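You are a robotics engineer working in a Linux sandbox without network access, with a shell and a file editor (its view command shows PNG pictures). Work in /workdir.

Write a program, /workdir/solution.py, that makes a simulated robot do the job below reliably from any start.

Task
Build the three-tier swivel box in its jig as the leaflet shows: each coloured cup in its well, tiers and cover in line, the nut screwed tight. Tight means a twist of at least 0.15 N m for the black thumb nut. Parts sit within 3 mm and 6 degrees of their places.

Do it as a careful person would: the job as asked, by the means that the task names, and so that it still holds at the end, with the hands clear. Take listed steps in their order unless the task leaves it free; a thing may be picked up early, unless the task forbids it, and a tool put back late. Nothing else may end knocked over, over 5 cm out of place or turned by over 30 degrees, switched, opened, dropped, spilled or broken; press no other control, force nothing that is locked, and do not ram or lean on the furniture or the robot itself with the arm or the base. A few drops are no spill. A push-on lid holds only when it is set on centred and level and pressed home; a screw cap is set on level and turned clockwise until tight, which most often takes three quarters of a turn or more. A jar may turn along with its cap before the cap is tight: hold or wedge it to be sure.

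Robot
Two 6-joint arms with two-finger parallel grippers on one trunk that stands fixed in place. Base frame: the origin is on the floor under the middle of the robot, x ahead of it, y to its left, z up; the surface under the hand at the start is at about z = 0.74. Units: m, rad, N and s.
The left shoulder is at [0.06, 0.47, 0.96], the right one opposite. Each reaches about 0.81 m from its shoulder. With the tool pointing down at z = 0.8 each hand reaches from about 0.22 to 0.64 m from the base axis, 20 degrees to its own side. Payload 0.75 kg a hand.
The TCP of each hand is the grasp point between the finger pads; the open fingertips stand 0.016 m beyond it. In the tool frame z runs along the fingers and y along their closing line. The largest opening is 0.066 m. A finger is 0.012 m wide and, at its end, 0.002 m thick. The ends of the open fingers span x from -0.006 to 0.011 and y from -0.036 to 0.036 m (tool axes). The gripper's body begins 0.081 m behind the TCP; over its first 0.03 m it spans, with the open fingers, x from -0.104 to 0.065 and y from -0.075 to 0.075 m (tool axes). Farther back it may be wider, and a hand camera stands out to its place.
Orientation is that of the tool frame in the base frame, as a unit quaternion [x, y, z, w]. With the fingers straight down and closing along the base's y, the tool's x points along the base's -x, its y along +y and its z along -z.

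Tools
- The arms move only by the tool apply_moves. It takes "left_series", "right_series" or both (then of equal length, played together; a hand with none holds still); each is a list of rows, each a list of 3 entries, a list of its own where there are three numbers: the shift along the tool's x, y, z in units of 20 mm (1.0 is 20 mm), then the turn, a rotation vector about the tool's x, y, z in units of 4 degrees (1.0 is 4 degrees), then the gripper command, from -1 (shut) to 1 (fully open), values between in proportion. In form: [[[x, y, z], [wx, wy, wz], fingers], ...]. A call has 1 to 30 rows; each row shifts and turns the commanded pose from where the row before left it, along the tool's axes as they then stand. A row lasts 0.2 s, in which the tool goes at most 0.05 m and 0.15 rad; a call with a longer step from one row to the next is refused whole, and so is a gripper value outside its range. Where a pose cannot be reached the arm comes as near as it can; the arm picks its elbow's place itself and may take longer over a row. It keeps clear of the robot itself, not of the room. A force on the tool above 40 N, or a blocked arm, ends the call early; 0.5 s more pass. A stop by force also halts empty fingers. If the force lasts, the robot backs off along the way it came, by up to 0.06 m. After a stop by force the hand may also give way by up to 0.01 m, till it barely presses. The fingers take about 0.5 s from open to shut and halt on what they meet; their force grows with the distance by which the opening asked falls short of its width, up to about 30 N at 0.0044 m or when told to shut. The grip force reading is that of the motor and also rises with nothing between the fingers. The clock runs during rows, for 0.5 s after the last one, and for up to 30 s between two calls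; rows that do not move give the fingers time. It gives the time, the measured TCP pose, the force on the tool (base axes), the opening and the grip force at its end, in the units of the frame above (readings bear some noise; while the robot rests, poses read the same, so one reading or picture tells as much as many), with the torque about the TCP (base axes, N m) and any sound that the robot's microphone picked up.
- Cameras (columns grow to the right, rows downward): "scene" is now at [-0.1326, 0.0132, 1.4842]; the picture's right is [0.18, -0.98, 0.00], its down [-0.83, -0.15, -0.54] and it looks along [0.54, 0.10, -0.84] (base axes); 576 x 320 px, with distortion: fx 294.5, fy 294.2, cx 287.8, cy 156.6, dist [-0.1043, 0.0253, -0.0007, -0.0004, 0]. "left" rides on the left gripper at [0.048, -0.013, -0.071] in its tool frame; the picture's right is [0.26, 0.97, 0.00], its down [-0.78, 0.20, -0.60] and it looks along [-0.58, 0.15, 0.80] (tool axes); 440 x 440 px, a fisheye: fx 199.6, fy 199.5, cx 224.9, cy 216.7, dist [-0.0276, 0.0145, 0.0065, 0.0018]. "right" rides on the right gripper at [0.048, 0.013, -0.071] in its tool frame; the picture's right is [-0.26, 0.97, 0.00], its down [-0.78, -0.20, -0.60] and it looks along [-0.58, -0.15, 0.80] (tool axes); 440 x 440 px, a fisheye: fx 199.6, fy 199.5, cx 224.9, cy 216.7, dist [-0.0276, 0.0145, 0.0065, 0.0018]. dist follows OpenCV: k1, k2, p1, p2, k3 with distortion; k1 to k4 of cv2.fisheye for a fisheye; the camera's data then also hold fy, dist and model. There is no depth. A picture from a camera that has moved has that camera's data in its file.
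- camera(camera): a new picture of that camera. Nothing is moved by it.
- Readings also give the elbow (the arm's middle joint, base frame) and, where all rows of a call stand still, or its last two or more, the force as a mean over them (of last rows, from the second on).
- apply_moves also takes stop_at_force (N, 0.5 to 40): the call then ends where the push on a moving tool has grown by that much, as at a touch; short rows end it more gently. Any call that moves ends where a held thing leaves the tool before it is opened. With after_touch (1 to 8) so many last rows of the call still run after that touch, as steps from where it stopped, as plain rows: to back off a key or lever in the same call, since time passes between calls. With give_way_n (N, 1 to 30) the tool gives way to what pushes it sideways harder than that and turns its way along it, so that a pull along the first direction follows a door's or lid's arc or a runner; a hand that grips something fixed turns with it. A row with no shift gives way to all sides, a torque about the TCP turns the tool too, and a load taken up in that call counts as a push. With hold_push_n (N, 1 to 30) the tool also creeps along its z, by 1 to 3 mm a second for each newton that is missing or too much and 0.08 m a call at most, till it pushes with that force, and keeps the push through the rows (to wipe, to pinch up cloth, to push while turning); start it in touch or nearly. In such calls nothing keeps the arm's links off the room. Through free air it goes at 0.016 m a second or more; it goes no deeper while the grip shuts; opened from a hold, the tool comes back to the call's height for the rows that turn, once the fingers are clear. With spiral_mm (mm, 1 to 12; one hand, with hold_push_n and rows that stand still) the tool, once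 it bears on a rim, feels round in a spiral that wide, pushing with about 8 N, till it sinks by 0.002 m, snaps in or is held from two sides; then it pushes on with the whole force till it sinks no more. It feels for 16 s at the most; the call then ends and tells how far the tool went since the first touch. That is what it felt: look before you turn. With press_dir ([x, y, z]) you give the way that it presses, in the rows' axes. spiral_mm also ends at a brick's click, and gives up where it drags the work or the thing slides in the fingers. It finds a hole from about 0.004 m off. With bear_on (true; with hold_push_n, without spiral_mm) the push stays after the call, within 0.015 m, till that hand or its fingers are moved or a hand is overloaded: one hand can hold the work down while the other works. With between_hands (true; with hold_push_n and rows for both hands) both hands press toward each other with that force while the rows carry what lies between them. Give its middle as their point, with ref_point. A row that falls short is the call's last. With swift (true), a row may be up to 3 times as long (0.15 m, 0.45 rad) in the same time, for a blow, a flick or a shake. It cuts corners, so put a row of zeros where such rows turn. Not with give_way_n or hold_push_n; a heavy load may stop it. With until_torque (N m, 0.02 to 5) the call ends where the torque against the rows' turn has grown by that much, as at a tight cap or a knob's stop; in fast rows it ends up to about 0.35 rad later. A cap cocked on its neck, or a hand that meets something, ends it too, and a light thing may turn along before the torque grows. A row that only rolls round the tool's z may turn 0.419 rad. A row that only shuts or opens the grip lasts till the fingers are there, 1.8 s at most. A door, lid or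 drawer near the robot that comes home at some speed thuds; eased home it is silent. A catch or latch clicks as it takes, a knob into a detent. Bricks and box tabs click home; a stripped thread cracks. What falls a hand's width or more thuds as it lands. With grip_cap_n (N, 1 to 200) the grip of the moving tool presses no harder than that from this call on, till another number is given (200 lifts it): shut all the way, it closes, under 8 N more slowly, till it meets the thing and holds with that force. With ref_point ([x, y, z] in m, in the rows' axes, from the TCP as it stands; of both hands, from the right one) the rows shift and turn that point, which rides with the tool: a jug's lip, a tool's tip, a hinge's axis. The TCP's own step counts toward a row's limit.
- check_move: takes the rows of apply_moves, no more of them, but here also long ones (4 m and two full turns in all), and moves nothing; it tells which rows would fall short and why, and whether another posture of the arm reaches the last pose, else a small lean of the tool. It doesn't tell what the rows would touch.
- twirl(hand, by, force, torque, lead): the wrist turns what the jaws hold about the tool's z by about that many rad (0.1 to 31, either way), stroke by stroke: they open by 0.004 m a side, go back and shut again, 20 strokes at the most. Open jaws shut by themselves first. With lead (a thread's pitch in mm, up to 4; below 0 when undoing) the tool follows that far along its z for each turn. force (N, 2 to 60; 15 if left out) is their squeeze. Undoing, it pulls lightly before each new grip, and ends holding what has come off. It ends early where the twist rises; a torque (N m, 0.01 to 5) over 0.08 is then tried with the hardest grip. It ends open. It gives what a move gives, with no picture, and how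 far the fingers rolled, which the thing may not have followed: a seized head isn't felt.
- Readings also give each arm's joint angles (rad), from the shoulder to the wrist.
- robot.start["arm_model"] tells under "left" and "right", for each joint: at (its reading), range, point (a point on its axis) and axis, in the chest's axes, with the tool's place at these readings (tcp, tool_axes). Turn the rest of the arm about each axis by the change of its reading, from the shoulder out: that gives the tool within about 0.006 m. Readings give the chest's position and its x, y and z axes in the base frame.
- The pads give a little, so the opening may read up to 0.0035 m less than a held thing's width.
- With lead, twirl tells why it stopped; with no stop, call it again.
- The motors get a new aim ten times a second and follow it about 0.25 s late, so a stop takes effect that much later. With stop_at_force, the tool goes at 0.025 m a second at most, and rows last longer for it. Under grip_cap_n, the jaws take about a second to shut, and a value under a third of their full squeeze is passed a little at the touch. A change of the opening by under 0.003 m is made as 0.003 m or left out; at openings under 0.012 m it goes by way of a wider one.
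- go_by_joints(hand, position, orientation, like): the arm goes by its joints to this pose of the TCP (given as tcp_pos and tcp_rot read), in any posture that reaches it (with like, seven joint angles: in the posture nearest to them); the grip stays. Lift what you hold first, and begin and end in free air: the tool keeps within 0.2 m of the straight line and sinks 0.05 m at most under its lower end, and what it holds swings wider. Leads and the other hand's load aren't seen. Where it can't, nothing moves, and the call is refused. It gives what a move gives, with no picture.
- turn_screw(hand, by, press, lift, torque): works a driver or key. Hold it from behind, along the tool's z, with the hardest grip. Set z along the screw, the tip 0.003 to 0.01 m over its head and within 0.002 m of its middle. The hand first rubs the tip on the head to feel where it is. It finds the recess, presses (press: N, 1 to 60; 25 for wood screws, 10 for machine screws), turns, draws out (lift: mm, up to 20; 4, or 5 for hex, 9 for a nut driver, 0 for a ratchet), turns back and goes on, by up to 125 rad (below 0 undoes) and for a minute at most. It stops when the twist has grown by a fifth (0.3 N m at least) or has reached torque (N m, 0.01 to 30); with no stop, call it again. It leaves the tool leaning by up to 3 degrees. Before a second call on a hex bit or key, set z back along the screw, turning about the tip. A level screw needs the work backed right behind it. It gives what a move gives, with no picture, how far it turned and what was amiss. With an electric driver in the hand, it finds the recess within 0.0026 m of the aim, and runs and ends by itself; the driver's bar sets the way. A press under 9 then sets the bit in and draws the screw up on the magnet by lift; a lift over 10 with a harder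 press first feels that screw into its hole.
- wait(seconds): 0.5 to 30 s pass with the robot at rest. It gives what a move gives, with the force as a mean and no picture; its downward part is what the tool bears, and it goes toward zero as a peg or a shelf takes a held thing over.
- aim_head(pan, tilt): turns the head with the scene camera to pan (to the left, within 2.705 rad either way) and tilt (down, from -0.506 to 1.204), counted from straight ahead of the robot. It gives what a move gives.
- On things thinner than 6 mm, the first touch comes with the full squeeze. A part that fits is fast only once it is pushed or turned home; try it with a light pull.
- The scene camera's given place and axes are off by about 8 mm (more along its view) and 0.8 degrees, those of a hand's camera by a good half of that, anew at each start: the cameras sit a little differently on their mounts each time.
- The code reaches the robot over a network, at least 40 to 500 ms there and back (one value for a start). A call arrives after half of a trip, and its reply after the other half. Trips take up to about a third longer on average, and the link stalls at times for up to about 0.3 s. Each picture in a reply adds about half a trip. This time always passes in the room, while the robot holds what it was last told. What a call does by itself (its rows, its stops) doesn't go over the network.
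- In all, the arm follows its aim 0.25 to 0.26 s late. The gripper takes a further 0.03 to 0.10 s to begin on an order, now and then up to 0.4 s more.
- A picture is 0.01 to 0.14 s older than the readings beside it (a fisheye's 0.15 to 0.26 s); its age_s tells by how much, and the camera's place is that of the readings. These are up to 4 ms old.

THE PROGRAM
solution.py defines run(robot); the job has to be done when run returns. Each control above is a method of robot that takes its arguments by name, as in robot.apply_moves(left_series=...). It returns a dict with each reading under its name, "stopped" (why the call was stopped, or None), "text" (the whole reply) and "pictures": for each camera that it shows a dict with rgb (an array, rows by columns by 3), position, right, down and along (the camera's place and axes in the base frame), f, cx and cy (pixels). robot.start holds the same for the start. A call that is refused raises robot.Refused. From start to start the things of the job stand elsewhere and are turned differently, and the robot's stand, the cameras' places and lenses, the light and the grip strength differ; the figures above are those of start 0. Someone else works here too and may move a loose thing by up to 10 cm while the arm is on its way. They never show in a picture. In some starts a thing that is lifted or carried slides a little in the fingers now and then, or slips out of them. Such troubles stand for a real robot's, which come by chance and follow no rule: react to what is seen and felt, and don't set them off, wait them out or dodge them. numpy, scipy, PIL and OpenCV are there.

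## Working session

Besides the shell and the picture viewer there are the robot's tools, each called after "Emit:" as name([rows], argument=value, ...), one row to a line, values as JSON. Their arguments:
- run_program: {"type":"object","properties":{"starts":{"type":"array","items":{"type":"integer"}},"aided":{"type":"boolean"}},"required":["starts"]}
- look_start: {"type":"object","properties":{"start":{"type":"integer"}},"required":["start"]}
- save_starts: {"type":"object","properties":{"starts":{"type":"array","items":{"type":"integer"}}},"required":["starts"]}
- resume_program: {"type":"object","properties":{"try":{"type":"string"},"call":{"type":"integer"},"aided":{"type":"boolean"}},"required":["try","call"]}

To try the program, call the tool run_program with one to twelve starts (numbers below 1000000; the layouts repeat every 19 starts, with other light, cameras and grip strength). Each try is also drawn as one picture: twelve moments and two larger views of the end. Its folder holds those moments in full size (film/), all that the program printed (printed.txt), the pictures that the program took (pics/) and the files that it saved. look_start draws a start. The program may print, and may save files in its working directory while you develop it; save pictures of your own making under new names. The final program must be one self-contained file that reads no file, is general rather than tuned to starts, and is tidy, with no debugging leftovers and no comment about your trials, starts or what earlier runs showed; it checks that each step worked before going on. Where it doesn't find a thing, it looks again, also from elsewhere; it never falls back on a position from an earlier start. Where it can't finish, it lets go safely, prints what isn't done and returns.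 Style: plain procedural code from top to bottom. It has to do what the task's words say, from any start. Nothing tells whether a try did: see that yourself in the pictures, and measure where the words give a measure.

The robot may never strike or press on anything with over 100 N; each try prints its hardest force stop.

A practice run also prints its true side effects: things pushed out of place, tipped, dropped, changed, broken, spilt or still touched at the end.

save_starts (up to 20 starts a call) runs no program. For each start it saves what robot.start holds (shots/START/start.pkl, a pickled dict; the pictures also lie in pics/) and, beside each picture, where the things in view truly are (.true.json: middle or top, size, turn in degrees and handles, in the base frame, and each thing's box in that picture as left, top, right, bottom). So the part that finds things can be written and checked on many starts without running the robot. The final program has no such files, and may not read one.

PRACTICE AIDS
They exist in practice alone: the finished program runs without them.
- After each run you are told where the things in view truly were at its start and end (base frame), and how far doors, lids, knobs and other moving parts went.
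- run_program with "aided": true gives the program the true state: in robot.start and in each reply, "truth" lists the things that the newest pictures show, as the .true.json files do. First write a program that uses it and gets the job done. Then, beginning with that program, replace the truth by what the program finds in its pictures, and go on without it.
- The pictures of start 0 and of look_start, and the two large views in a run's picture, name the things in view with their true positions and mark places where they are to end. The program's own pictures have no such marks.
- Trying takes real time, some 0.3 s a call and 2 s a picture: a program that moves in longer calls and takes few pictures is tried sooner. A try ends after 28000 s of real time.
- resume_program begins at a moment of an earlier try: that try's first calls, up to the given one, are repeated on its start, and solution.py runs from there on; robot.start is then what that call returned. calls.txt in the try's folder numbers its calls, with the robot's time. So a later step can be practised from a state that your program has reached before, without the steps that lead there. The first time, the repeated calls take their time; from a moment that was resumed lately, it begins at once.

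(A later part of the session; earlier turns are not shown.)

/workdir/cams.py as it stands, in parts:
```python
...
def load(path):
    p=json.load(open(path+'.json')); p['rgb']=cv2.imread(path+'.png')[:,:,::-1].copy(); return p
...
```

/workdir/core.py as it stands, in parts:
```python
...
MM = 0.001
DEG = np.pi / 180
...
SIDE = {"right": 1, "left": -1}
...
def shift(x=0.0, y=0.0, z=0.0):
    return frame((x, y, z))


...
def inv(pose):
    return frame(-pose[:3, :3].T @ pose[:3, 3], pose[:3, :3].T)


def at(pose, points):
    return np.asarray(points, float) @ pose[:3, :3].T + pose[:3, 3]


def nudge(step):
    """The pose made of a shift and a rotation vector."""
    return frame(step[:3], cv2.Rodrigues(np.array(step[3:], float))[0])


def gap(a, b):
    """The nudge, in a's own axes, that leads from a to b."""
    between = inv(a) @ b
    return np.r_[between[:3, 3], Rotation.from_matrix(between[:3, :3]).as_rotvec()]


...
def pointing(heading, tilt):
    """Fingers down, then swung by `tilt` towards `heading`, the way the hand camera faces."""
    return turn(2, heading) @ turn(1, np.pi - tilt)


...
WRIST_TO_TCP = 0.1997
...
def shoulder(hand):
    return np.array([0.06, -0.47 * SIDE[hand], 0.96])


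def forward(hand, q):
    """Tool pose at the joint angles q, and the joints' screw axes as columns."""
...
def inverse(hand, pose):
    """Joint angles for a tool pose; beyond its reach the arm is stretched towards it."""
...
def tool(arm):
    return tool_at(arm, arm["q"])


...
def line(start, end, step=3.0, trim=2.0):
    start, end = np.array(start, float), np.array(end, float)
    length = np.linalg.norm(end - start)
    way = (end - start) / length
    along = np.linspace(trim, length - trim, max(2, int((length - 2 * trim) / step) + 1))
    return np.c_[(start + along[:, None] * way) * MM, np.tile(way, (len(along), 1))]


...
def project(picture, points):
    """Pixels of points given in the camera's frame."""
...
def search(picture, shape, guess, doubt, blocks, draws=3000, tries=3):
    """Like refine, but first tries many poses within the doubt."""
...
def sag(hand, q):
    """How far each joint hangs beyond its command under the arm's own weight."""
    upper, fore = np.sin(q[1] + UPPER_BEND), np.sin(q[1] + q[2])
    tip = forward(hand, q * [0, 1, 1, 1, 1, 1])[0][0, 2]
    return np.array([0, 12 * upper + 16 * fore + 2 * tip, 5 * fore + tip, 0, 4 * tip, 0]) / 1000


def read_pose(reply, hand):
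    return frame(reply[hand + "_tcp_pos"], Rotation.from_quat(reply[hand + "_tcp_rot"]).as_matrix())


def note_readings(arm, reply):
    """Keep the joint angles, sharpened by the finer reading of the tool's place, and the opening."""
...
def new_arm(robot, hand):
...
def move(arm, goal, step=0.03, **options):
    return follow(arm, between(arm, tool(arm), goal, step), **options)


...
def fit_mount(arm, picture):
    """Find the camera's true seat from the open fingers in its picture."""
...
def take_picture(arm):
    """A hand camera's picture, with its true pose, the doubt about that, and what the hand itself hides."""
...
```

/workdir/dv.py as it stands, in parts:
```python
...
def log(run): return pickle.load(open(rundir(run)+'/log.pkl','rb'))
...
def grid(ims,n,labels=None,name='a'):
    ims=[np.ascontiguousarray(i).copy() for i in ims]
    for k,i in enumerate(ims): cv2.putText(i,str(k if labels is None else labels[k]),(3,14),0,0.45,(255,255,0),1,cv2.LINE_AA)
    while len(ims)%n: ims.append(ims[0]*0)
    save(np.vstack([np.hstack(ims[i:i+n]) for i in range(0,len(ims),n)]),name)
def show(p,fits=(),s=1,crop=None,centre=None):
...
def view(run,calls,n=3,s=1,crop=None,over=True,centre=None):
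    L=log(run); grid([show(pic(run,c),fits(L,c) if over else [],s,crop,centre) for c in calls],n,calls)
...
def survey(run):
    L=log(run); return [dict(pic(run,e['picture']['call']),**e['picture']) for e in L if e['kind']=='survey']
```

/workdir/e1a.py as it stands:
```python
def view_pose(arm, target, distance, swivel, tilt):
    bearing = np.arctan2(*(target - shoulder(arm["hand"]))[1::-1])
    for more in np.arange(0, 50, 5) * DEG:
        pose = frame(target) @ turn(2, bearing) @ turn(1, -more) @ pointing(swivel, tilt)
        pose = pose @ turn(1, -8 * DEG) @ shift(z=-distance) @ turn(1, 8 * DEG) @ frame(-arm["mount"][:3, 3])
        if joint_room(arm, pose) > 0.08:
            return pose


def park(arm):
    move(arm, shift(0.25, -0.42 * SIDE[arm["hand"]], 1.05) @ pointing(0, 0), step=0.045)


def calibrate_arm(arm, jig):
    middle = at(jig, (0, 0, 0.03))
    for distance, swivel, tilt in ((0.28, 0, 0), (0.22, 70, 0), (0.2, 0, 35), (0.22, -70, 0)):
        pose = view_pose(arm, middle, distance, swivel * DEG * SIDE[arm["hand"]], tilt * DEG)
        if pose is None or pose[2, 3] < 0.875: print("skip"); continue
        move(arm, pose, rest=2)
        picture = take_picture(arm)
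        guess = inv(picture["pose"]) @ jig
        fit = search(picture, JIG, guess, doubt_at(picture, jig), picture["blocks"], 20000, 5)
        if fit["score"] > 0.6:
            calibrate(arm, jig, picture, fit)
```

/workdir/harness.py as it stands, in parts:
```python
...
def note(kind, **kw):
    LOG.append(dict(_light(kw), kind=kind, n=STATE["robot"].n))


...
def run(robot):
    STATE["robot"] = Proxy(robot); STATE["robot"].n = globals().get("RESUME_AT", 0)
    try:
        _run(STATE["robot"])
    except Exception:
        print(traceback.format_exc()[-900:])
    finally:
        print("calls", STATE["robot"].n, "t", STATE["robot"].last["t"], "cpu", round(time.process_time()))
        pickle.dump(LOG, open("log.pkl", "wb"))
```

```bash
cd /workdir; cat >> dv.py <<'EOF'
def trace(run,a,b,hand=None):
    for e in log(run):
        if e['kind']=='call' and a<=e['n']<=b:
            r=e['reply']
            if 't' not in r: print(e['n'],e['name']); continue
            h=hand or next((k[:-7] for k in e['args'] if k.endswith('_series')),e['args'].get('hand','right')); rows=e['args'].get(h+'_series',[])
            q=np.delete(r[h+'_joint angles'],2); T=read_pose(r,h); w=at(T,(0,0,-WRIST_TO_TCP))-shoulder(h)
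            print(e['n'],e['name'][:5],h[0],len(rows),'t%.1f'%r['t'],(T[:3,3]*1000).round(1).tolist(),'q',q.round(2).tolist(),'span %.3f'%np.linalg.norm(w),'F',np.round(r[h+'_wrist_force']).astype(int).tolist(),'M',r[h+'_ft_torque'],'w',r[h+'_gripper_width'],'STOP' if r['stopped'] else '')
EOF
python3 -c "
from dv import *
trace('009_start7',50,78)
view('009_start7',[53,63,65,47,85,95],3)"
```

```text
50 camera
51 apply l 1 t78.8 [399.6, 9.5, 807.5] q [1.04, 0.83, 1.18, -0.38, 0.99, 1.15] span 0.534 F [0, 2, -8] M [-0.26, -0.11, -0.13] w 0.0482 
52 apply l 12 t81.8 [252.6, 139.6, 809.2] q [1.19, 0.33, 2.09, -0.48, 0.63, 1.45] span 0.353 F [6, -14, -7] M [0.28, 0.04, 0.13] w 0.0482 
53 camera
54 apply l 4 t83.2 [253.1, 141.9, 785.4] q [1.18, 0.39, 2.1, -0.52, 0.57, 1.48] span 0.351 F [-1, -2, 6] M [0.34, -0.08, 0.1] w 0.0482 
55 apply l 7 t84.1 [253.1, 142.1, 785.2] q [1.18, 0.39, 2.1, -0.52, 0.57, 1.48] span 0.351 F [0, -2, 6] M [0.29, -0.08, 0.12] w 0.0482 
56 apply l 2 t84.9 [253.0, 142.3, 785.0] q [1.18, 0.39, 2.1, -0.52, 0.57, 1.48] span 0.350 F [-1, -2, 6] M [0.33, -0.05, 0.05] w 0.0482 
57 apply l 2 t85.7 [252.7, 142.7, 784.3] q [1.18, 0.39, 2.1, -0.52, 0.57, 1.48] span 0.350 F [-1, 1, 6] M [0.3, 0.0, 0.09] w 0.0482 
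58 apply l 2 t86.5 [252.7, 142.8, 784.2] q [1.18, 0.39, 2.1, -0.52, 0.57, 1.48] span 0.350 F [1, 0, 5] M [0.32, -0.01, 0.04] w 0.0482 
59 apply l 2 t87.3 [252.7, 142.9, 784.1] q [1.18, 0.39, 2.1, -0.52, 0.57, 1.48] span 0.350 F [-1, 1, 6] M [0.29, -0.05, 0.07] w 0.0482 
60 apply l 2 t88.1 [252.6, 143.0, 784.0] q [1.18, 0.39, 2.1, -0.52, 0.57, 1.48] span 0.350 F [-2, 1, 6] M [0.26, -0.03, 0.03] w 0.0482 
61 apply l 1 t89.3 [252.7, 142.2, 783.6] q [1.18, 0.39, 2.1, -0.52, 0.57, 1.48] span 0.351 F [0, -4, 6] M [0.32, 0.02, 0.13] w 0.0 
62 apply l 5 t90.9 [263.3, 125.1, 808.9] q [1.2, 0.37, 2.04, -0.55, 0.65, 1.49] span 0.367 F [0, 3, -10] M [-0.37, 0.04, -0.13] w 0.0 
63 camera
64 apply l 16 t94.5 [417.0, 5.3, 785.0] q [0.98, 0.84, 1.23, -0.27, 0.79, -0.13] span 0.528 F [9, -15, 3] M [0.27, 0.15, 0.15] w 0.0 STOP
65 camera
66 apply l 6 t96.0 [419.3, -4.4, 786.7] q [0.98, 0.87, 1.16, -0.23, 0.83, -0.25] span 0.537 F [20, -29, -2] M [0.61, 0.43, -0.17] w 0.0006 STOP
67 apply l 5 t97.6 [434.0, -28.1, 825.5] q [0.95, 0.98, 0.78, -0.07, 1.15, -0.5] span 0.580 F [-20, 27, 0] M [-0.24, -0.25, 0.05] w 0.0 
68 apply l 3 t98.8 [406.6, -22.1, 819.0] q [0.95, 0.89, 0.98, 0.04, 1.04, -0.64] span 0.559 F [18, -26, -4] M [0.36, 0.14, -0.02] w 0.0 
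69 apply l 2 t99.8 [398.6, -22.9, 808.5] q [0.95, 0.89, 1.02, 0.07, 1.01, -0.7] span 0.555 F [10, -14, 0] M [0.31, 0.11, -0.05] w 0.0 
70 apply l 2 t100.8 [400.8, -31.7, 818.5] q [0.95, 0.9, 0.96, 0.09, 1.04, -0.72] span 0.562 F [-2, 2, 4] M [0.34, 0.1, 0.0] w 0.0 
71 camera
72 apply l 2 t102.1 [396.1, -26.3, 805.4] q [0.95, 0.9, 1.01, 0.1, 1.01, -0.73] span 0.557 F [0, -1, 1] M [-0.15, -0.21, 0.03] w 0.0 
73 apply l 2 t103.1 [401.7, -37.5, 819.3] q [0.95, 0.92, 0.92, 0.1, 1.06, -0.74] span 0.567 F [-9, 13, 3] M [0.3, 0.11, -0.06] w 0.0 
74 apply l 2 t104.1 [402.1, -37.6, 818.0] q [0.95, 0.92, 0.92, 0.1, 1.06, -0.73] span 0.567 F [17, -22, -3] M [0.21, 0.28, 0.01] w 0.0 
75 apply l 2 t105.2 [397.2, -30.2, 809.1] q [0.95, 0.92, 0.96, 0.1, 1.04, -0.73] span 0.562 F [18, -26, -5] M [0.03, 0.13, 0.01] w 0.0 
76 apply l 2 t106.2 [401.5, -34.1, 817.1] q [0.95, 0.92, 0.94, 0.1, 1.05, -0.73] span 0.564 F [-1, 2, -6] M [0.27, 0.19, 0.0] w 0.0 
77 apply l 4 t107.6 [385.9, -15.0, 784.8] q [0.95, 0.9, 1.08, 0.1, 0.98, -0.74] span 0.548 F [18, -25, -7] M [0.24, 0.27, -0.03] w 0.0 
78 apply l 10 t110.2 [406.9, -45.1, 824.1] q [0.95, 0.94, 0.88, 0.1, 1.06, -0.73] span 0.571 F [-18, 25, 1] M [-0.2, -0.26, 0.02] w 0.0 
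```

View /workdir/v/a.png

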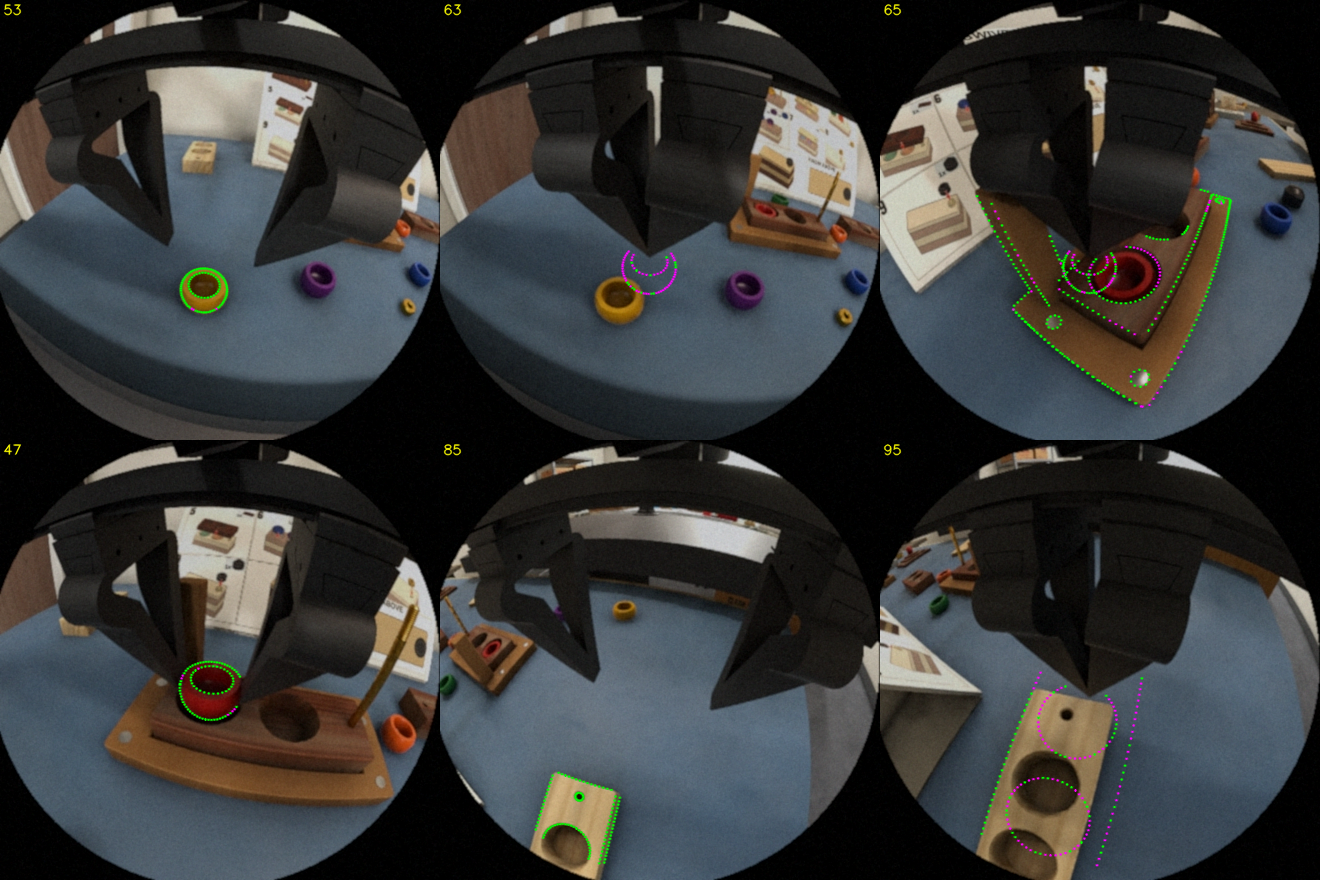

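```bash
cd /workdir; cat > e3.py <<'EOF'
def check(arm, poses):
    rows, c = [], arm["command"]
    for p in poses:
        s = gap(c, p); rows.append([list(s[:3] / 0.02), list(s[3:] / (4 * DEG)), 1]); c = p
    return arm["robot"]._r.check_move(**{arm["hand"] + "_series": rows})


def run(robot):
    arms = {hand: new_arm(robot, hand) for hand in SIDE}
    for hand, arm in arms.items():
        fit_mount(arm, robot.start["pictures"][hand])
        park(arm)
    L, R = arms["left"], arms["right"]
    move(L, shift(0.3, 0.15, 0.92) @ pointing(0, 0))
    out = []
    first = True
    for x in (0.20, 0.23, 0.26, 0.29):
        for y in (0.0, 0.14, 0.28, 0.4):
            for head, tilt in ((0, 0), (0, 16), (0, 32), (-90, 0), (-90, 24), (-175, 0)):
                poses = [shift(x, y, z) @ pointing(head * DEG, tilt * DEG) for z in (0.92, 0.86, 0.83, 0.81, 0.79, 0.77, 0.755)]
                r = check(L, poses)
                out.append((x, y, head, tilt, {k: v for k, v in r.items() if k != "truth"}))
    pickle.dump(out, open("checks.pkl", "wb"))
    print(out[0]); print(out[-1])
    park(L)
    move(R, shift(0.36, -0.1, 0.98) @ pointing(np.pi / 2, 0), rest=2)
    move(L, shift(0.36, 0.12, 1.05) @ pointing(-np.pi / 2, 50 * DEG), rest=2)
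    note("survey", picture=take_picture(L), other=tool(R))
    for head in (0, 180):
        move(R, shift(0.36, -0.1, 0.98) @ pointing(head * DEG, 0), rest=2)
        note("survey", picture=take_picture(L), other=tool(R))
    park(R)
    move(L, shift(0.40, 0.1, 0.95) @ pointing(-175 * DEG, 10 * DEG), rest=2)
    note("survey", picture=take_picture(L), other=tool(R))
EOF
cat core.py e1a.py e3.py harness.py > solution.py
```

```text
(no output)
```

Emit:
run_program(starts=[7])

```text
start 7: the program ran to its end; ended at 49 s after 111 calls; force stops 0; side effects: none; picture: runs/010_start7/film.png
truly, at the start (base frame, m): pale tier middle [0.532, 0.227, 0.751], turned -171.0 degrees; dark tier middle [0.437, -0.237, 0.751], turned 84.0 degrees; swivel cover middle [0.252, -0.276, 0.746], turned -153.0 degrees; little lacquered cup middle [0.28, 0.345, 0.748], turned 71.0 degrees; little lacquered cup middle [0.257, 0.15, 0.748], turned -167.0 degrees; little lacquered cup middle [0.48, -0.042, 0.748], turned -101.0 degrees; little lacquered cup middle [0.413, -0.138, 0.748], turned 95.0 degrees; little lacquered cup middle [0.31, -0.104, 0.748], turned 101.0 degrees; little lacquered cup middle [0.285, 0.059, 0.748], turned 53.0 degrees; brass collar middle [0.264, -0.054, 0.744], turned 168.0 degrees; black thumb nut middle [0.28, -0.161, 0.752], turned 118.0 degrees; bottom tier middle [0.4, -0.02, 0.793], turned -90.0 degrees; leaflet middle [0.632, -0.082, 0.873], turned -92.0 degrees; grooved post middle [0.45, -0.512, 0.797], turned -90.0 degrees; grooved post middle [0.45, -0.578, 0.797], turned 0.0 degrees
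truly, at the end (base frame, m): pale tier middle [0.532, 0.227, 0.751], turned -171.0 degrees; dark tier middle [0.437, -0.237, 0.751], turned 84.0 degrees; swivel cover middle [0.252, -0.276, 0.746], turned -153.0 degrees; little lacquered cup middle [0.28, 0.345, 0.748], turned 71.0 degrees; little lacquered cup middle [0.257, 0.15, 0.748], turned -167.0 degrees; little lacquered cup middle [0.48, -0.042, 0.748], turned -101.0 degrees; little lacquered cup middle [0.413, -0.138, 0.748], turned 95.0 degrees; little lacquered cup middle [0.31, -0.104, 0.748], turned 101.0 degrees; little lacquered cup middle [0.285, 0.059, 0.748], turned 53.0 degrees; brass collar middle [0.264, -0.054, 0.744], turned 168.0 degrees; black thumb nut middle [0.28, -0.161, 0.752], turned 118.0 degrees; bottom tier middle [0.4, -0.02, 0.793], turned -90.0 degrees; leaflet middle [0.632, -0.082, 0.873], turned -92.0 degrees; grooved post middle [0.45, -0.512, 0.797], turned -90.0 degrees; grooved post middle [0.45, -0.578, 0.797], turned 0.0 degrees; stepped roof middle [0.3, -0.64, 0.769], turned -90.0 degrees
(0.2, 0.0, 0, 0, {'stopped': None, 'text': "left hand would fall short: row 6, 7 (row 6: the arm would meet the robot's body; short by 0.015 m and 0.0 rad; no clear posture reaches the last pose from here; it does with the tool turned by [-0.192, 0.192, 0.0] rad about the base axes)", 'left hand would fall short': "row 6, 7 (row 6: the arm would meet the robot's body; short by 0.015 m and 0.0 rad; no clear posture reaches the last pose from here; it does with the tool turned by [-0.192, 0.192, 0.0] rad about the base axes)", 'pictures': {}})
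(0.29, 0.4, -175, 0, {'stopped': None, 'text': 'every row is in reach', 'every row is in reach': '', 'pictures': {}})
calls 15 t 49.2 cpu 1
```

```bash
cd /workdir; python3 -c "
from dv import *
import re
C=pickle.load(open('runs/010_start7/checks.pkl','rb')); Z=(0.92, 0.86, 0.83, 0.81, 0.79, 0.77, 0.755)
tab={}
why=set()
for x,y,h,t,r in C:
    m=re.search(r'row (\d+): ([^;]*); short by ([\d.]+)',r['text'])
    if m: why.add(m[2])
    tab.setdefault((x,y),[]).append('  ok  ' if not m else '%.3f%s'%(Z[int(m[1])-1]+float(m[3]),'b' if 'body' in m[2] else '?'))
print(why,'cols (0,0) (0,16) (0,32) (-90,0) (-90,24) (-175,0)')
for k,v in tab.items(): print(k,*v)
P=survey('010_start7'); ims=[]
L=[e for e in log('010_start7') if e['kind']=='survey']
for p,e in zip(P,L):
    im=cv2.convertScaleAbs(p['rgb'],alpha=1.8); ims.append(show(dict(p,rgb=im),s=1.5))
grid(ims,2)
"
```

```text
{'joint 6 at its end (1 is at the shoulder)', "the arm would meet the robot's body"} cols (0,0) (0,16) (0,32) (-90,0) (-90,24) (-175,0)
(0.2, 0.0) 0.785b 0.805b 0.819b 0.843b 0.846b 0.793b
(0.2, 0.14) 0.787b 0.807b 0.821b 0.846b 0.848b 0.795b
(0.2, 0.28) 0.790b 0.810b 0.823b 0.848b 0.851b 0.799b
(0.2, 0.4) 0.792b 0.849b 0.885b 0.872b 0.886b 0.823b
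(0.23, 0.0)   ok   0.776b 0.799b 0.796b 0.806b   ok  
(0.23, 0.14) 0.760b 0.779b 0.801b 0.798b 0.808b   ok  
(0.23, 0.28) 0.762b 0.781b 0.804b 0.802b 0.811b   ok  
(0.23, 0.4) 0.764b 0.784b 0.844b 0.806b 0.831b 0.812b
(0.26, 0.0)   ok     ok   0.798b   ok     ok     ok  
(0.26, 0.14)   ok   0.766b 0.800b   ok     ok     ok  
(0.26, 0.28)   ok   0.770b 0.803b   ok     ok     ok  
(0.26, 0.4)   ok   0.775b 0.805b   ok     ok   0.775b
(0.29, 0.0)   ok     ok     ok     ok     ok     ok  
(0.29, 0.14)   ok     ok     ok     ok     ok     ok  
(0.29, 0.28)   ok     ok     ok     ok     ok     ok  
(0.29, 0.4)   ok     ok   0.772?   ok     ok     ok  
```

View /workdir/v/a.png

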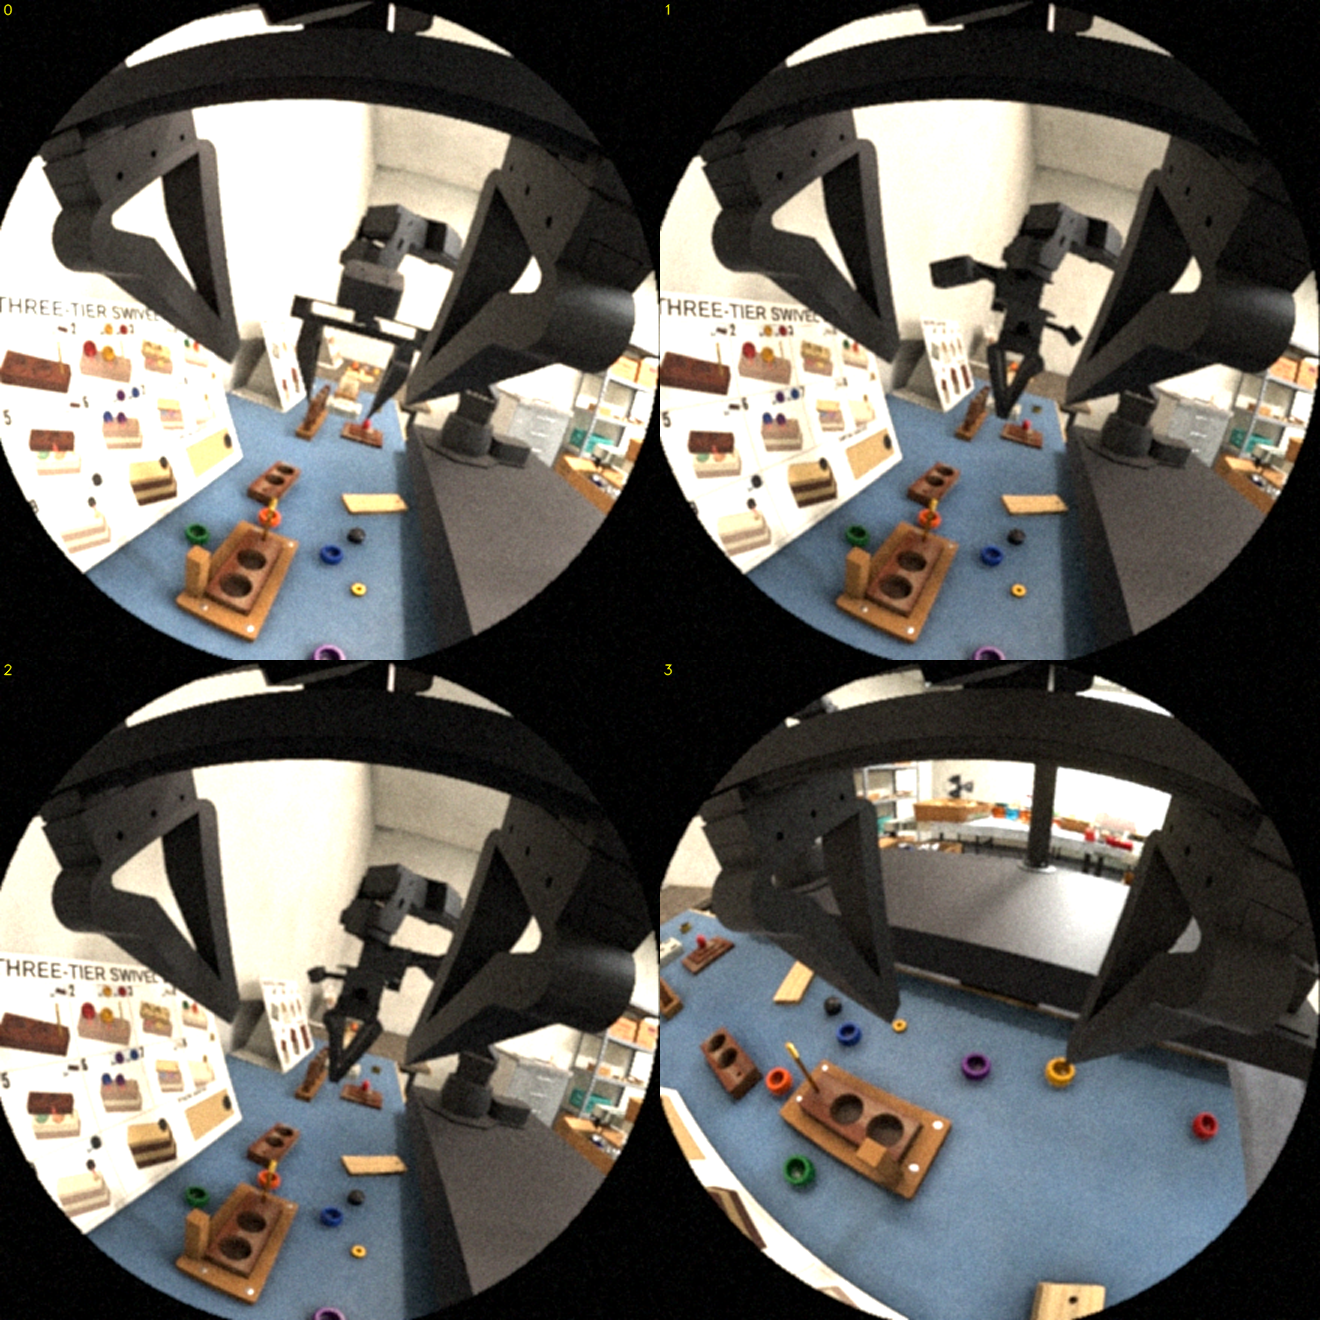

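```bash
cd /workdir; python3 -c "
from dv import *
P=survey('010_start7'); L=[e for e in log('010_start7') if e['kind']=='survey']; ims=[]
for k,ax in ((0,1),(1,0)):
    p,T=P[k],L[k]['other']; a,z=np.meshgrid(np.arange(-130,130,.5),np.arange(-230,50,.5)); X=np.zeros(a.shape+(3,)); X[...,ax]=a; X[...,2]=z
    uv=project(p,at(inv(p['pose'])@T,X*MM)).astype(np.float32); im=cv2.convertScaleAbs(cv2.remap(p['rgb'],uv,None,cv2.INTER_CUBIC),alpha=1.8)
    for v in range(-120,130,20): cv2.line(im,((v+130)*2,0),((v+130)*2,559),(255,0,0) if v else (0,255,0),1); cv2.putText(im,str(v),((v+130)*2,555),0,.35,(255,255,0))
    for v in range(-220,50,20): cv2.line(im,(0,(v+230)*2),(519,(v+230)*2),(255,0,0) if v else (0,255,0),1); cv2.putText(im,str(v),(0,(v+230)*2),0,.35,(0,0,255))
    ims.append(im)
grid(ims,2)
"
```

```text
(no output)
```

View /workdir/v/a.png

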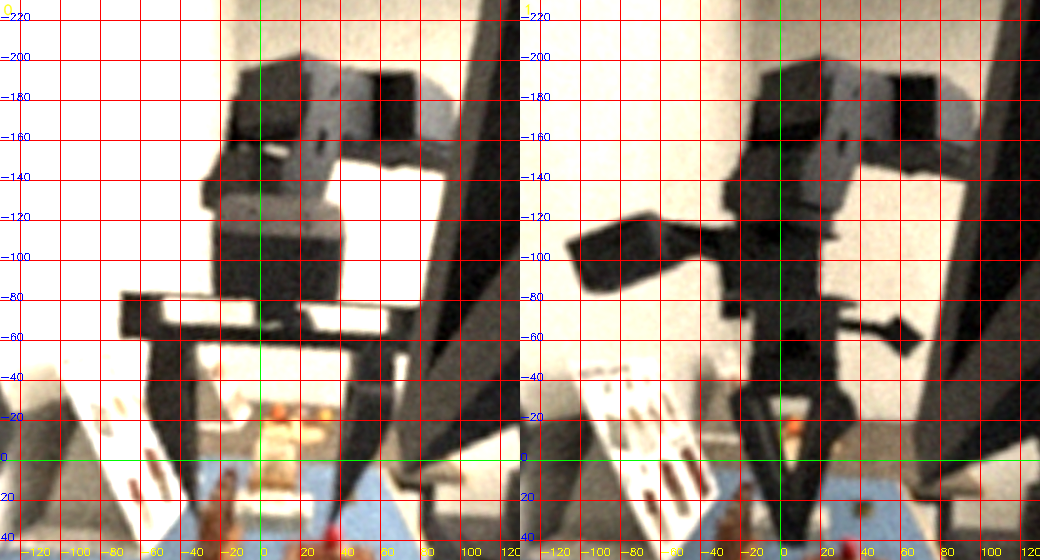

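```bash
cd /workdir; cat >> dv.py <<'EOF'
def lags(run,hand,a=0,b=9999,start=None):
    """replay commanded poses; returns list of (n, q_cmd, q_read)"""
    s=int(run.split('start')[1].split('_')[0]); out=[]; c=None
    for e in log(run):
        if e['kind']=='first': c=read_pose(e['reply'],hand)
    if c is None: c=read_pose(pickle.load(open(f'/workdir/shots/{s}/start.pkl','rb')),hand)
    for e in log(run):
        if e['kind']!='call' or 't' not in e['reply']: continue
        rows=e['args'].get(hand+'_series',[])
        for r in rows: c=c@nudge(np.r_[np.array(r[0])*.02,np.array(r[1])*4*DEG])
        arm={'hand':hand}; note_readings(arm,e['reply'])
        if e['reply']['stopped'] and rows: c=read_pose(e['reply'],hand)
        if rows and a<=e['n']<=b: out.append((e['n'],inverse(hand,c),arm['q'],len(rows)))
    return out
EOF
python3 -c "
from dv import *
for run,h,a,b in (('009_start7','left',22,46),('009_start1','left',31,70),('009_start1','right',89,107)):
    print(run,h); prev=None
    for n,qc,q,k in lags(run,h,a,b):
        if prev is not None: print(n,k,'dcmd',((qc-prev[0])*1000).round(0).astype(int)[[0,1,2,4]],'dq',((q-prev[1])*1000).round(1)[[0,1,2,4]],'lag',((q-qc-sag(h,q))*1000).round(1)[[0,1,2,3,4,5]])
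        prev=qc,q
"
```

```text
009_start7 left
24 3 dcmd [ -32  135  -11 -134] dq [ -28.6  137.5   -1.  -125.8] lag [ -0.7 -30.8  -0.6  18.8   9.3 -20.3]
25 3 dcmd [  7  29  13 -35] dq [  2.9  36.5  -0.5 -34.5] lag [ -4.7 -22.8 -13.8  20.    9.4 -20.3]
26 2 dcmd [ -6 -48   3   0] dq [ -1.3 -20.2   3.1 -12.8] lag [  0.1   5.  -13.3   6.   -3.3  -2.2]
27 2 dcmd [ 0 52 -1 13] dq [-2.1 16.9  1.5  6.8] lag [ -2.3 -30.2 -11.2   7.9  -9.  -11.2]
28 2 dcmd [  5 -45 -13   6] dq [  0.1 -10.4  -6.4  16.4] lag [ -6.9   4.   -4.7  20.9   1.6 -20.2]
29 2 dcmd [  2  46  17 -18] dq [  7.2  12.6   8.4 -17.6] lag [ -2.  -29.  -13.6  12.    1.7  -9.1]
30 2 dcmd [-10 -47 -17  14] dq [ -8.5 -16.3  -2.1  13.9] lag [ -0.5   1.6   1.4  14.2   1.6 -13.1]
31 1 dcmd [0 0 0 0] dq [-0.4 -1.9 -1.3 -1.5] lag [ -0.9  -0.3   0.1  10.1   0.  -13.1]
32 5 dcmd [  0 -98  -5  84] dq [ -2.6 -93.5  -8.3  85. ] lag [ -3.5   3.7  -3.6  20.9   1.4 -21.5]
34 23 dcmd [  278   685 -1299   420] dq [  278.3   660.8 -1306.3   421.4] lag [ -2.9 -33.7 -13.3  -3.    2.6   3.5]
36 2 dcmd [  3  10  30 -55] dq [  1.9  12.5  20.8 -47.4] lag [ -4.1 -30.8 -22.8   7.8   9.9  -9.2]
37 2 dcmd [  1 -43   6  -1] dq [ 1.6 -0.3 16.  -8.9] lag [ -3.7  11.9 -13.    1.8   2.4  -2.9]
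38 2 dcmd [  0  -3 -23  14] dq [  0.5  -0.7 -16.   16.3] lag [-2.7 13.7 -6.3 -2.2  4.3  0.4]
40 2 dcmd [  3  -3  26 -25] dq [  1.3  -1.7  10.6 -19.4] lag [ -4.3  15.  -22.    4.2  10.   -5.7]
41 2 dcmd [ 0 -1  3  8] dq [ 0.4 -3.6 10.5 -3.8] lag [ -4.2  12.8 -14.3  -1.4  -2.1  -0.8]
42 2 dcmd [  0  42 -21   5] dq [ 1.  -0.6 -2.9  5. ] lag [ -3.1 -30.    3.5   3.8  -2.3   2.2]
43 2 dcmd [-5  3 -5  0] dq [ -0.6   4.3 -18.4  10.9] lag [  1.2 -28.6 -10.1   5.4   8.5  -2.9]
44 2 dcmd [ -1 -41  27 -11] dq [-2.1  0.5 13.7 -7.4] lag [ -0.4  13.3 -22.9   1.9  11.8  -4. ]
45 2 dcmd [  5  49   1 -15] dq [  1.2   2.7   5.9 -11.5] lag [ -4.2 -32.7 -18.2   8.   14.8  -4. ]
46 2 dcmd [  0  11 -13  -8] dq [ 4.8  4.  -1.6 -6.1] lag [  0.3 -40.1  -7.2   1.5  17.2  -2.4]
009_start1 left
33 2 dcmd [ 11  15  25 -45] dq [  6.3  13.7  27.9 -50.9] lag [ -2.4 -36.1  -8.8   5.3   0.6  -4.3]
34 2 dcmd [  0   1 -21  19] dq [  0.5   5.9 -15.8  18.8] lag [ -1.5 -31.6  -3.6  -0.4   0.8  -1.4]
36 2 dcmd [  0 -45  27 -24] dq [  0.8   0.3   9.8 -13.5] lag [ -0.8  13.7 -20.5   3.5  11.5  -4.8]
37 2 dcmd [ 0 -5  4 -4] dq [-0.2 -1.9  0.4 -1.1] lag [ -0.8  17.1 -24.    1.4  14.2  -8.2]
38 2 dcmd [ 0 -3  3 -3] dq [ 0.  -7.4  8.8 -7. ] lag [ -0.7  13.1 -18.7   9.2   9.8 -10.6]
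39 2 dcmd [  0  44 -18  11] dq [ 0.1 -1.1  2.4 -0. ] lag [ -0.6 -32.    2.    8.2  -1.6  -4. ]
40 2 dcmd [ 0  5 -8  4] dq [ -0.3   7.5 -18.2  11.7] lag [ -0.7 -29.8  -8.5   2.    5.6  -0.4]
41 3 dcmd [  0   8  25 -25] dq [  0.5   3.4  26.3 -28. ] lag [ -0.4 -33.9  -7.3   3.1   3.1  -3.7]
42 1 dcmd [  0   9 -27  11] dq [ -0.1   6.  -12.2   7.2] lag [ -0.2 -37.3   7.    8.1  -0.7  -1. ]
44 1 dcmd [0 0 0 0] dq [ 0.6  1.1 -1.7 -0.3] lag [  0.4 -36.2   5.3   4.2  -1.1  -1. ]
45 5 dcmd [  0 -87 -15  58] dq [ -0.7 -39.3 -22.4  57.3] lag [-0.2 11.  -2.5  1.6 -1.3  1.4]
47 1 dcmd [0 0 0 0] dq [ 0.1 -0.7 -0.4 -0. ] lag [-0.2 10.3 -2.9  1.6 -1.4  1.4]
48 18 dcmd [ -23 -665 1341 -357] dq [ -20.2 -689.3 1331.6 -352.5] lag [  2.6  -2.1 -10.   13.7   3.8 -13.7]
50 4 dcmd [ 10 174  -8 -94] dq [  8.5 147.1   3.6 -93. ] lag [  1.3 -28.5   2.    9.9   4.9  -4. ]
51 3 dcmd [ -9  15   0 -20] dq [ -5.9  16.   -2.9 -23.6] lag [  4.  -27.   -0.7   9.1   1.  -10.4]
52 2 dcmd [  7 -41  12  11] dq [  4.2 -10.5   4.7   2.6] lag [ 0.9  4.  -8.1  0.2 -7.2  2.1]
53 2 dcmd [ -7  49 -15   1] dq [-5.3 16.9 -4.6  2.3] lag [  2.6 -28.    2.3   6.7  -6.1   1.7]
54 2 dcmd [  8 -48  16  -8] dq [  3.5 -16.8   1.    1.8] lag [ -2.3   3.1 -12.4  15.    3.7 -10.8]
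55 2 dcmd [ 0 49  2 -3] dq [ 1.8 16.7  5.3 -8.8] lag [ -0.3 -29.   -8.7   7.1  -2.3  -5.2]
56 2 dcmd [ -5 -48 -17  13] dq [ -1.4 -13.  -10.2  15.7] lag [  3.3   5.9  -2.3  14.5   0.5 -12.7]
57 1 dcmd [0 0 0 0] dq [-0.5 -4.   0.3 -3.7] lag [ 2.8  1.8 -2.  -6.5 -3.2  7.3]
58 5 dcmd [  0 -90  -1  57] dq [  0.3 -87.7   3.6  53. ] lag [ 3.1  3.4  1.7  0.4 -7.4  8. ]
60 19 dcmd [   56   632 -1244   122] dq [   50.7   602.5 -1234.1   126.9] lag [ -2.5 -38.9   9.2   1.8  -3.7   3. ]
62 2 dcmd [-10  43 -58  31] dq [ -4.1  44.6 -58.5  26.2] lag [  3.7 -38.1   8.7  -3.5  -8.6   3.7]
63 2 dcmd [ -1 -41   1   5] dq [ -2.5  -1.  -13.2  20.2] lag [ 2.4  1.7 -5.   0.6  6.8  3.5]
64 2 dcmd [  6   0  14 -22] dq [  0.5  -0.    6.7 -23.2] lag [ -3.5   1.5 -12.1   7.3   6.   -2.8]
65 2 dcmd [ 1  0  7 15] dq [ 0.6 -0.1  6.9  6.9] lag [ -3.7   1.3 -12.2   7.2  -1.9  -7.1]
67 2 dcmd [  0  -1   4 -13] dq [ 0.5 -0.8  1.7 -2. ] lag [ -3.3   1.4 -14.1  12.6   8.7 -14.2]
68 3 dcmd [  1  50   3 -15] dq [  0.4  15.7   2.1 -13.3] lag [ -3.4 -33.1 -15.3   8.5  10.1  -3.6]
69 1 dcmd [ 0  0  2 -7] dq [ -0.    1.2   8.9 -14.5] lag [ -3.5 -32.1  -8.    5.    2.3   0.9]
009_start1 right
91 3 dcmd [ -11   58   27 -103] dq [  -6.2   54.6   14.8 -102.7] lag [  1.8 -34.5 -17.7  -6.5  13.5   7.2]
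92 5 dcmd [  0  19   7 -16] dq [ -0.5  21.    9.2 -21.6] lag [  1.7 -31.9 -15.8  -6.1   7.7  11.6]
93 1 dcmd [0 0 0 0] dq [-1.2  0.5 -0.  -0.1] lag [  0.4 -31.5 -15.8  -2.9   7.6   2.6]
94 5 dcmd [  0 -87 -15  57] dq [  0.1 -40.7  -0.7  47.4] lag [ 0.5 15.1 -1.1 -4.6 -1.8  4.9]
96 16 dcmd [-439   19 -308  402] dq [-437.4  -25.7 -311.2  408.9] lag [  2.3 -31.2  -4.3   2.    5.1   1.5]
98 2 dcmd [  6  14  40 -49] dq [  0.6  14.7  22.5 -41.9] lag [ -3.2 -30.4 -21.4   7.7  11.7  -2.7]
99 2 dcmd [  0 -41   4   0] dq [ 2.5 -0.1  1.8  2.8] lag [ -1.3  10.3 -23.6   2.6  14.1   3. ]
101 2 dcmd [ -8  42 -14   0] dq [-2.9  3.5 -0.5 -2.7] lag [  4.2 -28.3 -10.3  -1.4  11.1   4.9]
102 2 dcmd [ -2 -41   0   6] dq [-5.1 -0.5 -0.5  1.8] lag [  1.4  12.6 -10.6   6.5   6.7   1.7]
103 2 dcmd [ 8 -1  0  0] dq [ 2.3 -0.4 -0.4  0.8] lag [ -4.   13.  -11.3   7.5   7.1  -5.4]
104 3 dcmd [  0  46  21 -22] dq [  3.1   4.   12.2 -16.8] lag [ -1.3 -29.1 -20.3   4.2  12.    2.8]
105 3 dcmd [ -5   9   5 -13] dq [-0.   9.7  1.3 -7.5] lag [  3.6 -28.2 -24.   -1.2  17.3   3.4]
106 2 dcmd [ -3  14  18 -33] dq [ -3.7  11.4  12.9 -29.4] lag [  2.6 -30.4 -29.    2.8  21.3   4.7]
107 4 dcmd [  1  29  24 -49] dq [ -2.1   3.9  24.  -41.5] lag [ -0.5 -55.6 -28.9  11.4  28.4  -1.9]
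```

```bash
cd /workdir; cat > ikfit.py <<'EOF'
from dv import *
import itertools
def fkJ(h,q):
    T,S=forward(h,q); return T,np.r_[S[:3]+np.cross(S[3:].T,T[:3,3]).T,S[3:]]
def data(run,hand,b,per):
    s=int(run.split('start')[1]); c=read_pose(pickle.load(open(f'shots/{s}/start.pkl','rb')),hand); out=[]; c0=c
    for e in log(run):
        if e['kind']!='call' or 't' not in e['reply'] or e['n']>b: continue
        rows=e['args'].get(hand+'_series',[]); aims=[]
        for r in rows:
            st=np.r_[np.array(r[0])*.02,np.array(r[1])*4*DEG]
            aims+=[c@nudge(st*(k+1)/per) for k in range(per)]; c=c@nudge(st)
        arm={'hand':hand}; note_readings(arm,e['reply'])
        if rows: out.append((e['n'],aims,arm['q']))
    return hand,c0,out
def sim(D,tp,tr,lam,wr,band,iters=30):
    h,c0,out=D; qc=inverse(h,c0); q=qc.copy(); res=[]; W=np.array([1,1,1,wr,wr,wr])
    for n,aims,qr in out:
        for k,A in enumerate(aims):
            if len(aims)>14 and k<len(aims)-14: qc=inverse(h,A)
            else:
              for _ in range(iters):
                T,J=fkJ(h,qc); e=np.r_[A[:3,3]-T[:3,3],cv2.Rodrigues(A[:3,:3]@T[:3,:3].T)[0][:,0]]
                if np.linalg.norm(e[:3])<tp and np.linalg.norm(e[3:])<tr: break
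                J=J*W[:,None]; qc=qc+J.T@np.linalg.solve(J@J.T+lam**2*np.eye(6),e*W)
            q=np.clip(q,qc-band,qc+band)
        res.append(qr-q-sag(h,qr))
    res=np.array(res); return res-np.median(res,0)
if __name__=='__main__':
    band=np.array([2.5,20,6.5,2.5,3.5,3])/1000
    for per in (1,2):
        DS=[data('009_start7','left',52,per),data('009_start1','left',84,per)]
        R=[]
        for tp,tr,lam,wr in [(1e-6,1e-6,0.001,1)]+list(itertools.product((5e-4,1e-3,2e-3),(0.005,0.01,0.02),(0.03,0.06,0.1),(0.2,0.5,1))):
            r=np.vstack([sim(D,tp,tr,lam,wr,band) for D in DS]); R.append((np.abs(r).mean(0)*1000,tp,tr,lam,wr))
        print(per,R[0])
        for x in sorted(R,key=lambda x:x[0][2:].sum())[:6]: print(x)
EOF
time python3 ikfit.py
```

```text
1 (array([1.7793, 3.8312, 4.053 , 4.9436, 3.9121, 4.6778]), 1e-06, 1e-06, 0.001, 1)
(array([1.851 , 3.8631, 4.0733, 4.8544, 3.9241, 4.6243]), 0.0005, 0.005, 0.03, 0.5)
(array([1.8472, 3.7459, 4.1683, 4.843 , 3.9756, 4.5824]), 0.001, 0.005, 0.03, 0.5)
(array([1.7793, 3.8312, 4.053 , 4.9436, 3.9121, 4.6778]), 1e-06, 1e-06, 0.001, 1)
(array([1.8467, 3.8686, 4.0773, 4.9597, 3.943 , 4.7768]), 0.0005, 0.005, 0.03, 1)
(array([1.8467, 3.8686, 4.0773, 4.9597, 3.943 , 4.7768]), 0.0005, 0.01, 0.03, 1)
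(array([1.8467, 3.8686, 4.0773, 4.9597, 3.943 , 4.7768]), 0.0005, 0.02, 0.03, 1)
2 (array([1.7791, 3.8313, 4.0565, 4.9424, 3.9129, 4.6757]), 1e-06, 1e-06, 0.001, 1)
(array([1.7857, 3.8106, 3.9896, 4.9972, 3.8931, 4.6587]), 0.0005, 0.005, 0.03, 1)
(array([1.7857, 3.8106, 3.9896, 4.9972, 3.8931, 4.6587]), 0.0005, 0.01, 0.03, 1)
(array([1.7857, 3.8106, 3.9896, 4.9972, 3.8931, 4.6587]), 0.0005, 0.02, 0.03, 1)
(array([1.7791, 3.8313, 4.0565, 4.9424, 3.9129, 4.6757]), 1e-06, 1e-06, 0.001, 1)
(array([1.8061, 3.979 , 4.1842, 4.9067, 3.9656, 4.5616]), 0.0005, 0.005, 0.06, 1)
(array([1.8061, 3.979 , 4.1842, 4.9067, 3.9656, 4.5616]), 0.0005, 0.01, 0.06, 1)
real	0m29.788s
user	0m29.815s
sys	0m0.076s
```

```bash
cd /workdir; sed -i 's|STATE\["robot"\] = Proxy(robot);|LOG.append(dict(kind="first", reply=_light(robot.start))); STATE["robot"] = Proxy(robot);|' harness.py; cat > e4.py <<'EOF'
def run(robot):
    arms = {hand: new_arm(robot, hand) for hand in SIDE}
    for hand, arm in arms.items():
        park(arm)
    R = arms["right"]
    move(R, shift(0.42, -0.1, 0.86) @ pointing(45 * DEG, 0), rest=3)
    def rows(tag, *rs, **kw):
        robot.apply_moves(right_series=[[[v / 20 for v in r[:3]], [v / 4 for v in r[3:6]] or [0, 0, 0], 1] for r in rs], **kw)
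        note("tag", tag=tag)
    Z = (0, 0, 0)
    for _ in range(3): robot.wait(seconds=1); note("tag", tag="wait")
    for _ in range(5): rows("zero", Z)
    for k in range(6): rows("tiny", (0, 0.05 * (-1) ** k, 0))
    for k in range(8): rows("x3", (3 * (-1) ** k, 0, 0))
    for k in range(6): rows("x3 rest", (3 * (-1) ** k, 0, 0), Z, Z, Z)
    for k in range(6): rows("there and back", (6, 0, 0), (-6, 0, 0))
    for k in range(6): rows("slow x3", *[(0.5 * (-1) ** k, 0, 0)] * 6)
    for k in range(10): rows("x.5", (0.5, 0, 0))
    for k in range(10): rows("y.5", (0, 0.5, 0))
    for k in range(6): rows("y3", (0, 3 * (-1) ** k, 0))
    for k in range(4): rows("roll", (0, 0, 0, 0, 0, 2 * (-1) ** k))
EOF
cat core.py e1a.py e4.py harness.py > solution.py
```

```text
(no output)
```

Emit:
run_program(starts=[7])

```text
start 7: the program ran to its end; ended at 78 s after 73 calls; force stops 0; side effects: none; picture: runs/011_start7/film.png
truly, at the start (base frame, m): pale tier middle [0.532, 0.227, 0.751], turned -171.0 degrees; dark tier middle [0.437, -0.237, 0.751], turned 84.0 degrees; swivel cover middle [0.252, -0.276, 0.746], turned -153.0 degrees; little lacquered cup middle [0.28, 0.345, 0.748], turned 71.0 degrees; little lacquered cup middle [0.257, 0.15, 0.748], turned -167.0 degrees; little lacquered cup middle [0.48, -0.042, 0.748], turned -101.0 degrees; little lacquered cup middle [0.413, -0.138, 0.748], turned 95.0 degrees; little lacquered cup middle [0.31, -0.104, 0.748], turned 101.0 degrees; little lacquered cup middle [0.285, 0.059, 0.748], turned 53.0 degrees; brass collar middle [0.264, -0.054, 0.744], turned 168.0 degrees; black thumb nut middle [0.28, -0.161, 0.752], turned 118.0 degrees; bottom tier middle [0.4, -0.02, 0.793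], turned -90.0 degrees; leaflet middle [0.632, -0.082, 0.873], turned -92.0 degrees; grooved post middle [0.45, -0.512, 0.797], turned -90.0 degrees; grooved post middle [0.45, -0.578, 0.797], turned 0.0 degrees
truly, at the end (base frame, m): pale tier middle [0.532, 0.227, 0.751], turned -171.0 degrees; dark tier middle [0.437, -0.237, 0.751], turned 84.0 degrees; swivel cover middle [0.252, -0.276, 0.746], turned -153.0 degrees; little lacquered cup middle [0.28, 0.345, 0.748], turned 71.0 degrees; little lacquered cup middle [0.257, 0.15, 0.748], turned -167.0 degrees; little lacquered cup middle [0.48, -0.042, 0.748], turned -101.0 degrees; little lacquered cup middle [0.413, -0.138, 0.748], turned 95.0 degrees; little lacquered cup middle [0.31, -0.104, 0.748], turned 101.0 degrees; little lacquered cup middle [0.285, 0.059, 0.748], turned 53.0 degrees; brass collar middle [0.264, -0.054, 0.744], turned 168.0 degrees; black thumb nut middle [0.28, -0.161, 0.752], turned 118.0 degrees; bottom tier middle [0.4, -0.02, 0.793], turned -90.0 degrees; leaflet middle [0.632, -0.082, 0.873], turned -92.0 degrees; grooved post middle [0.45, -0.512, 0.797], turned -90.0 degrees
calls 73 t 77.7 cpu 1
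```

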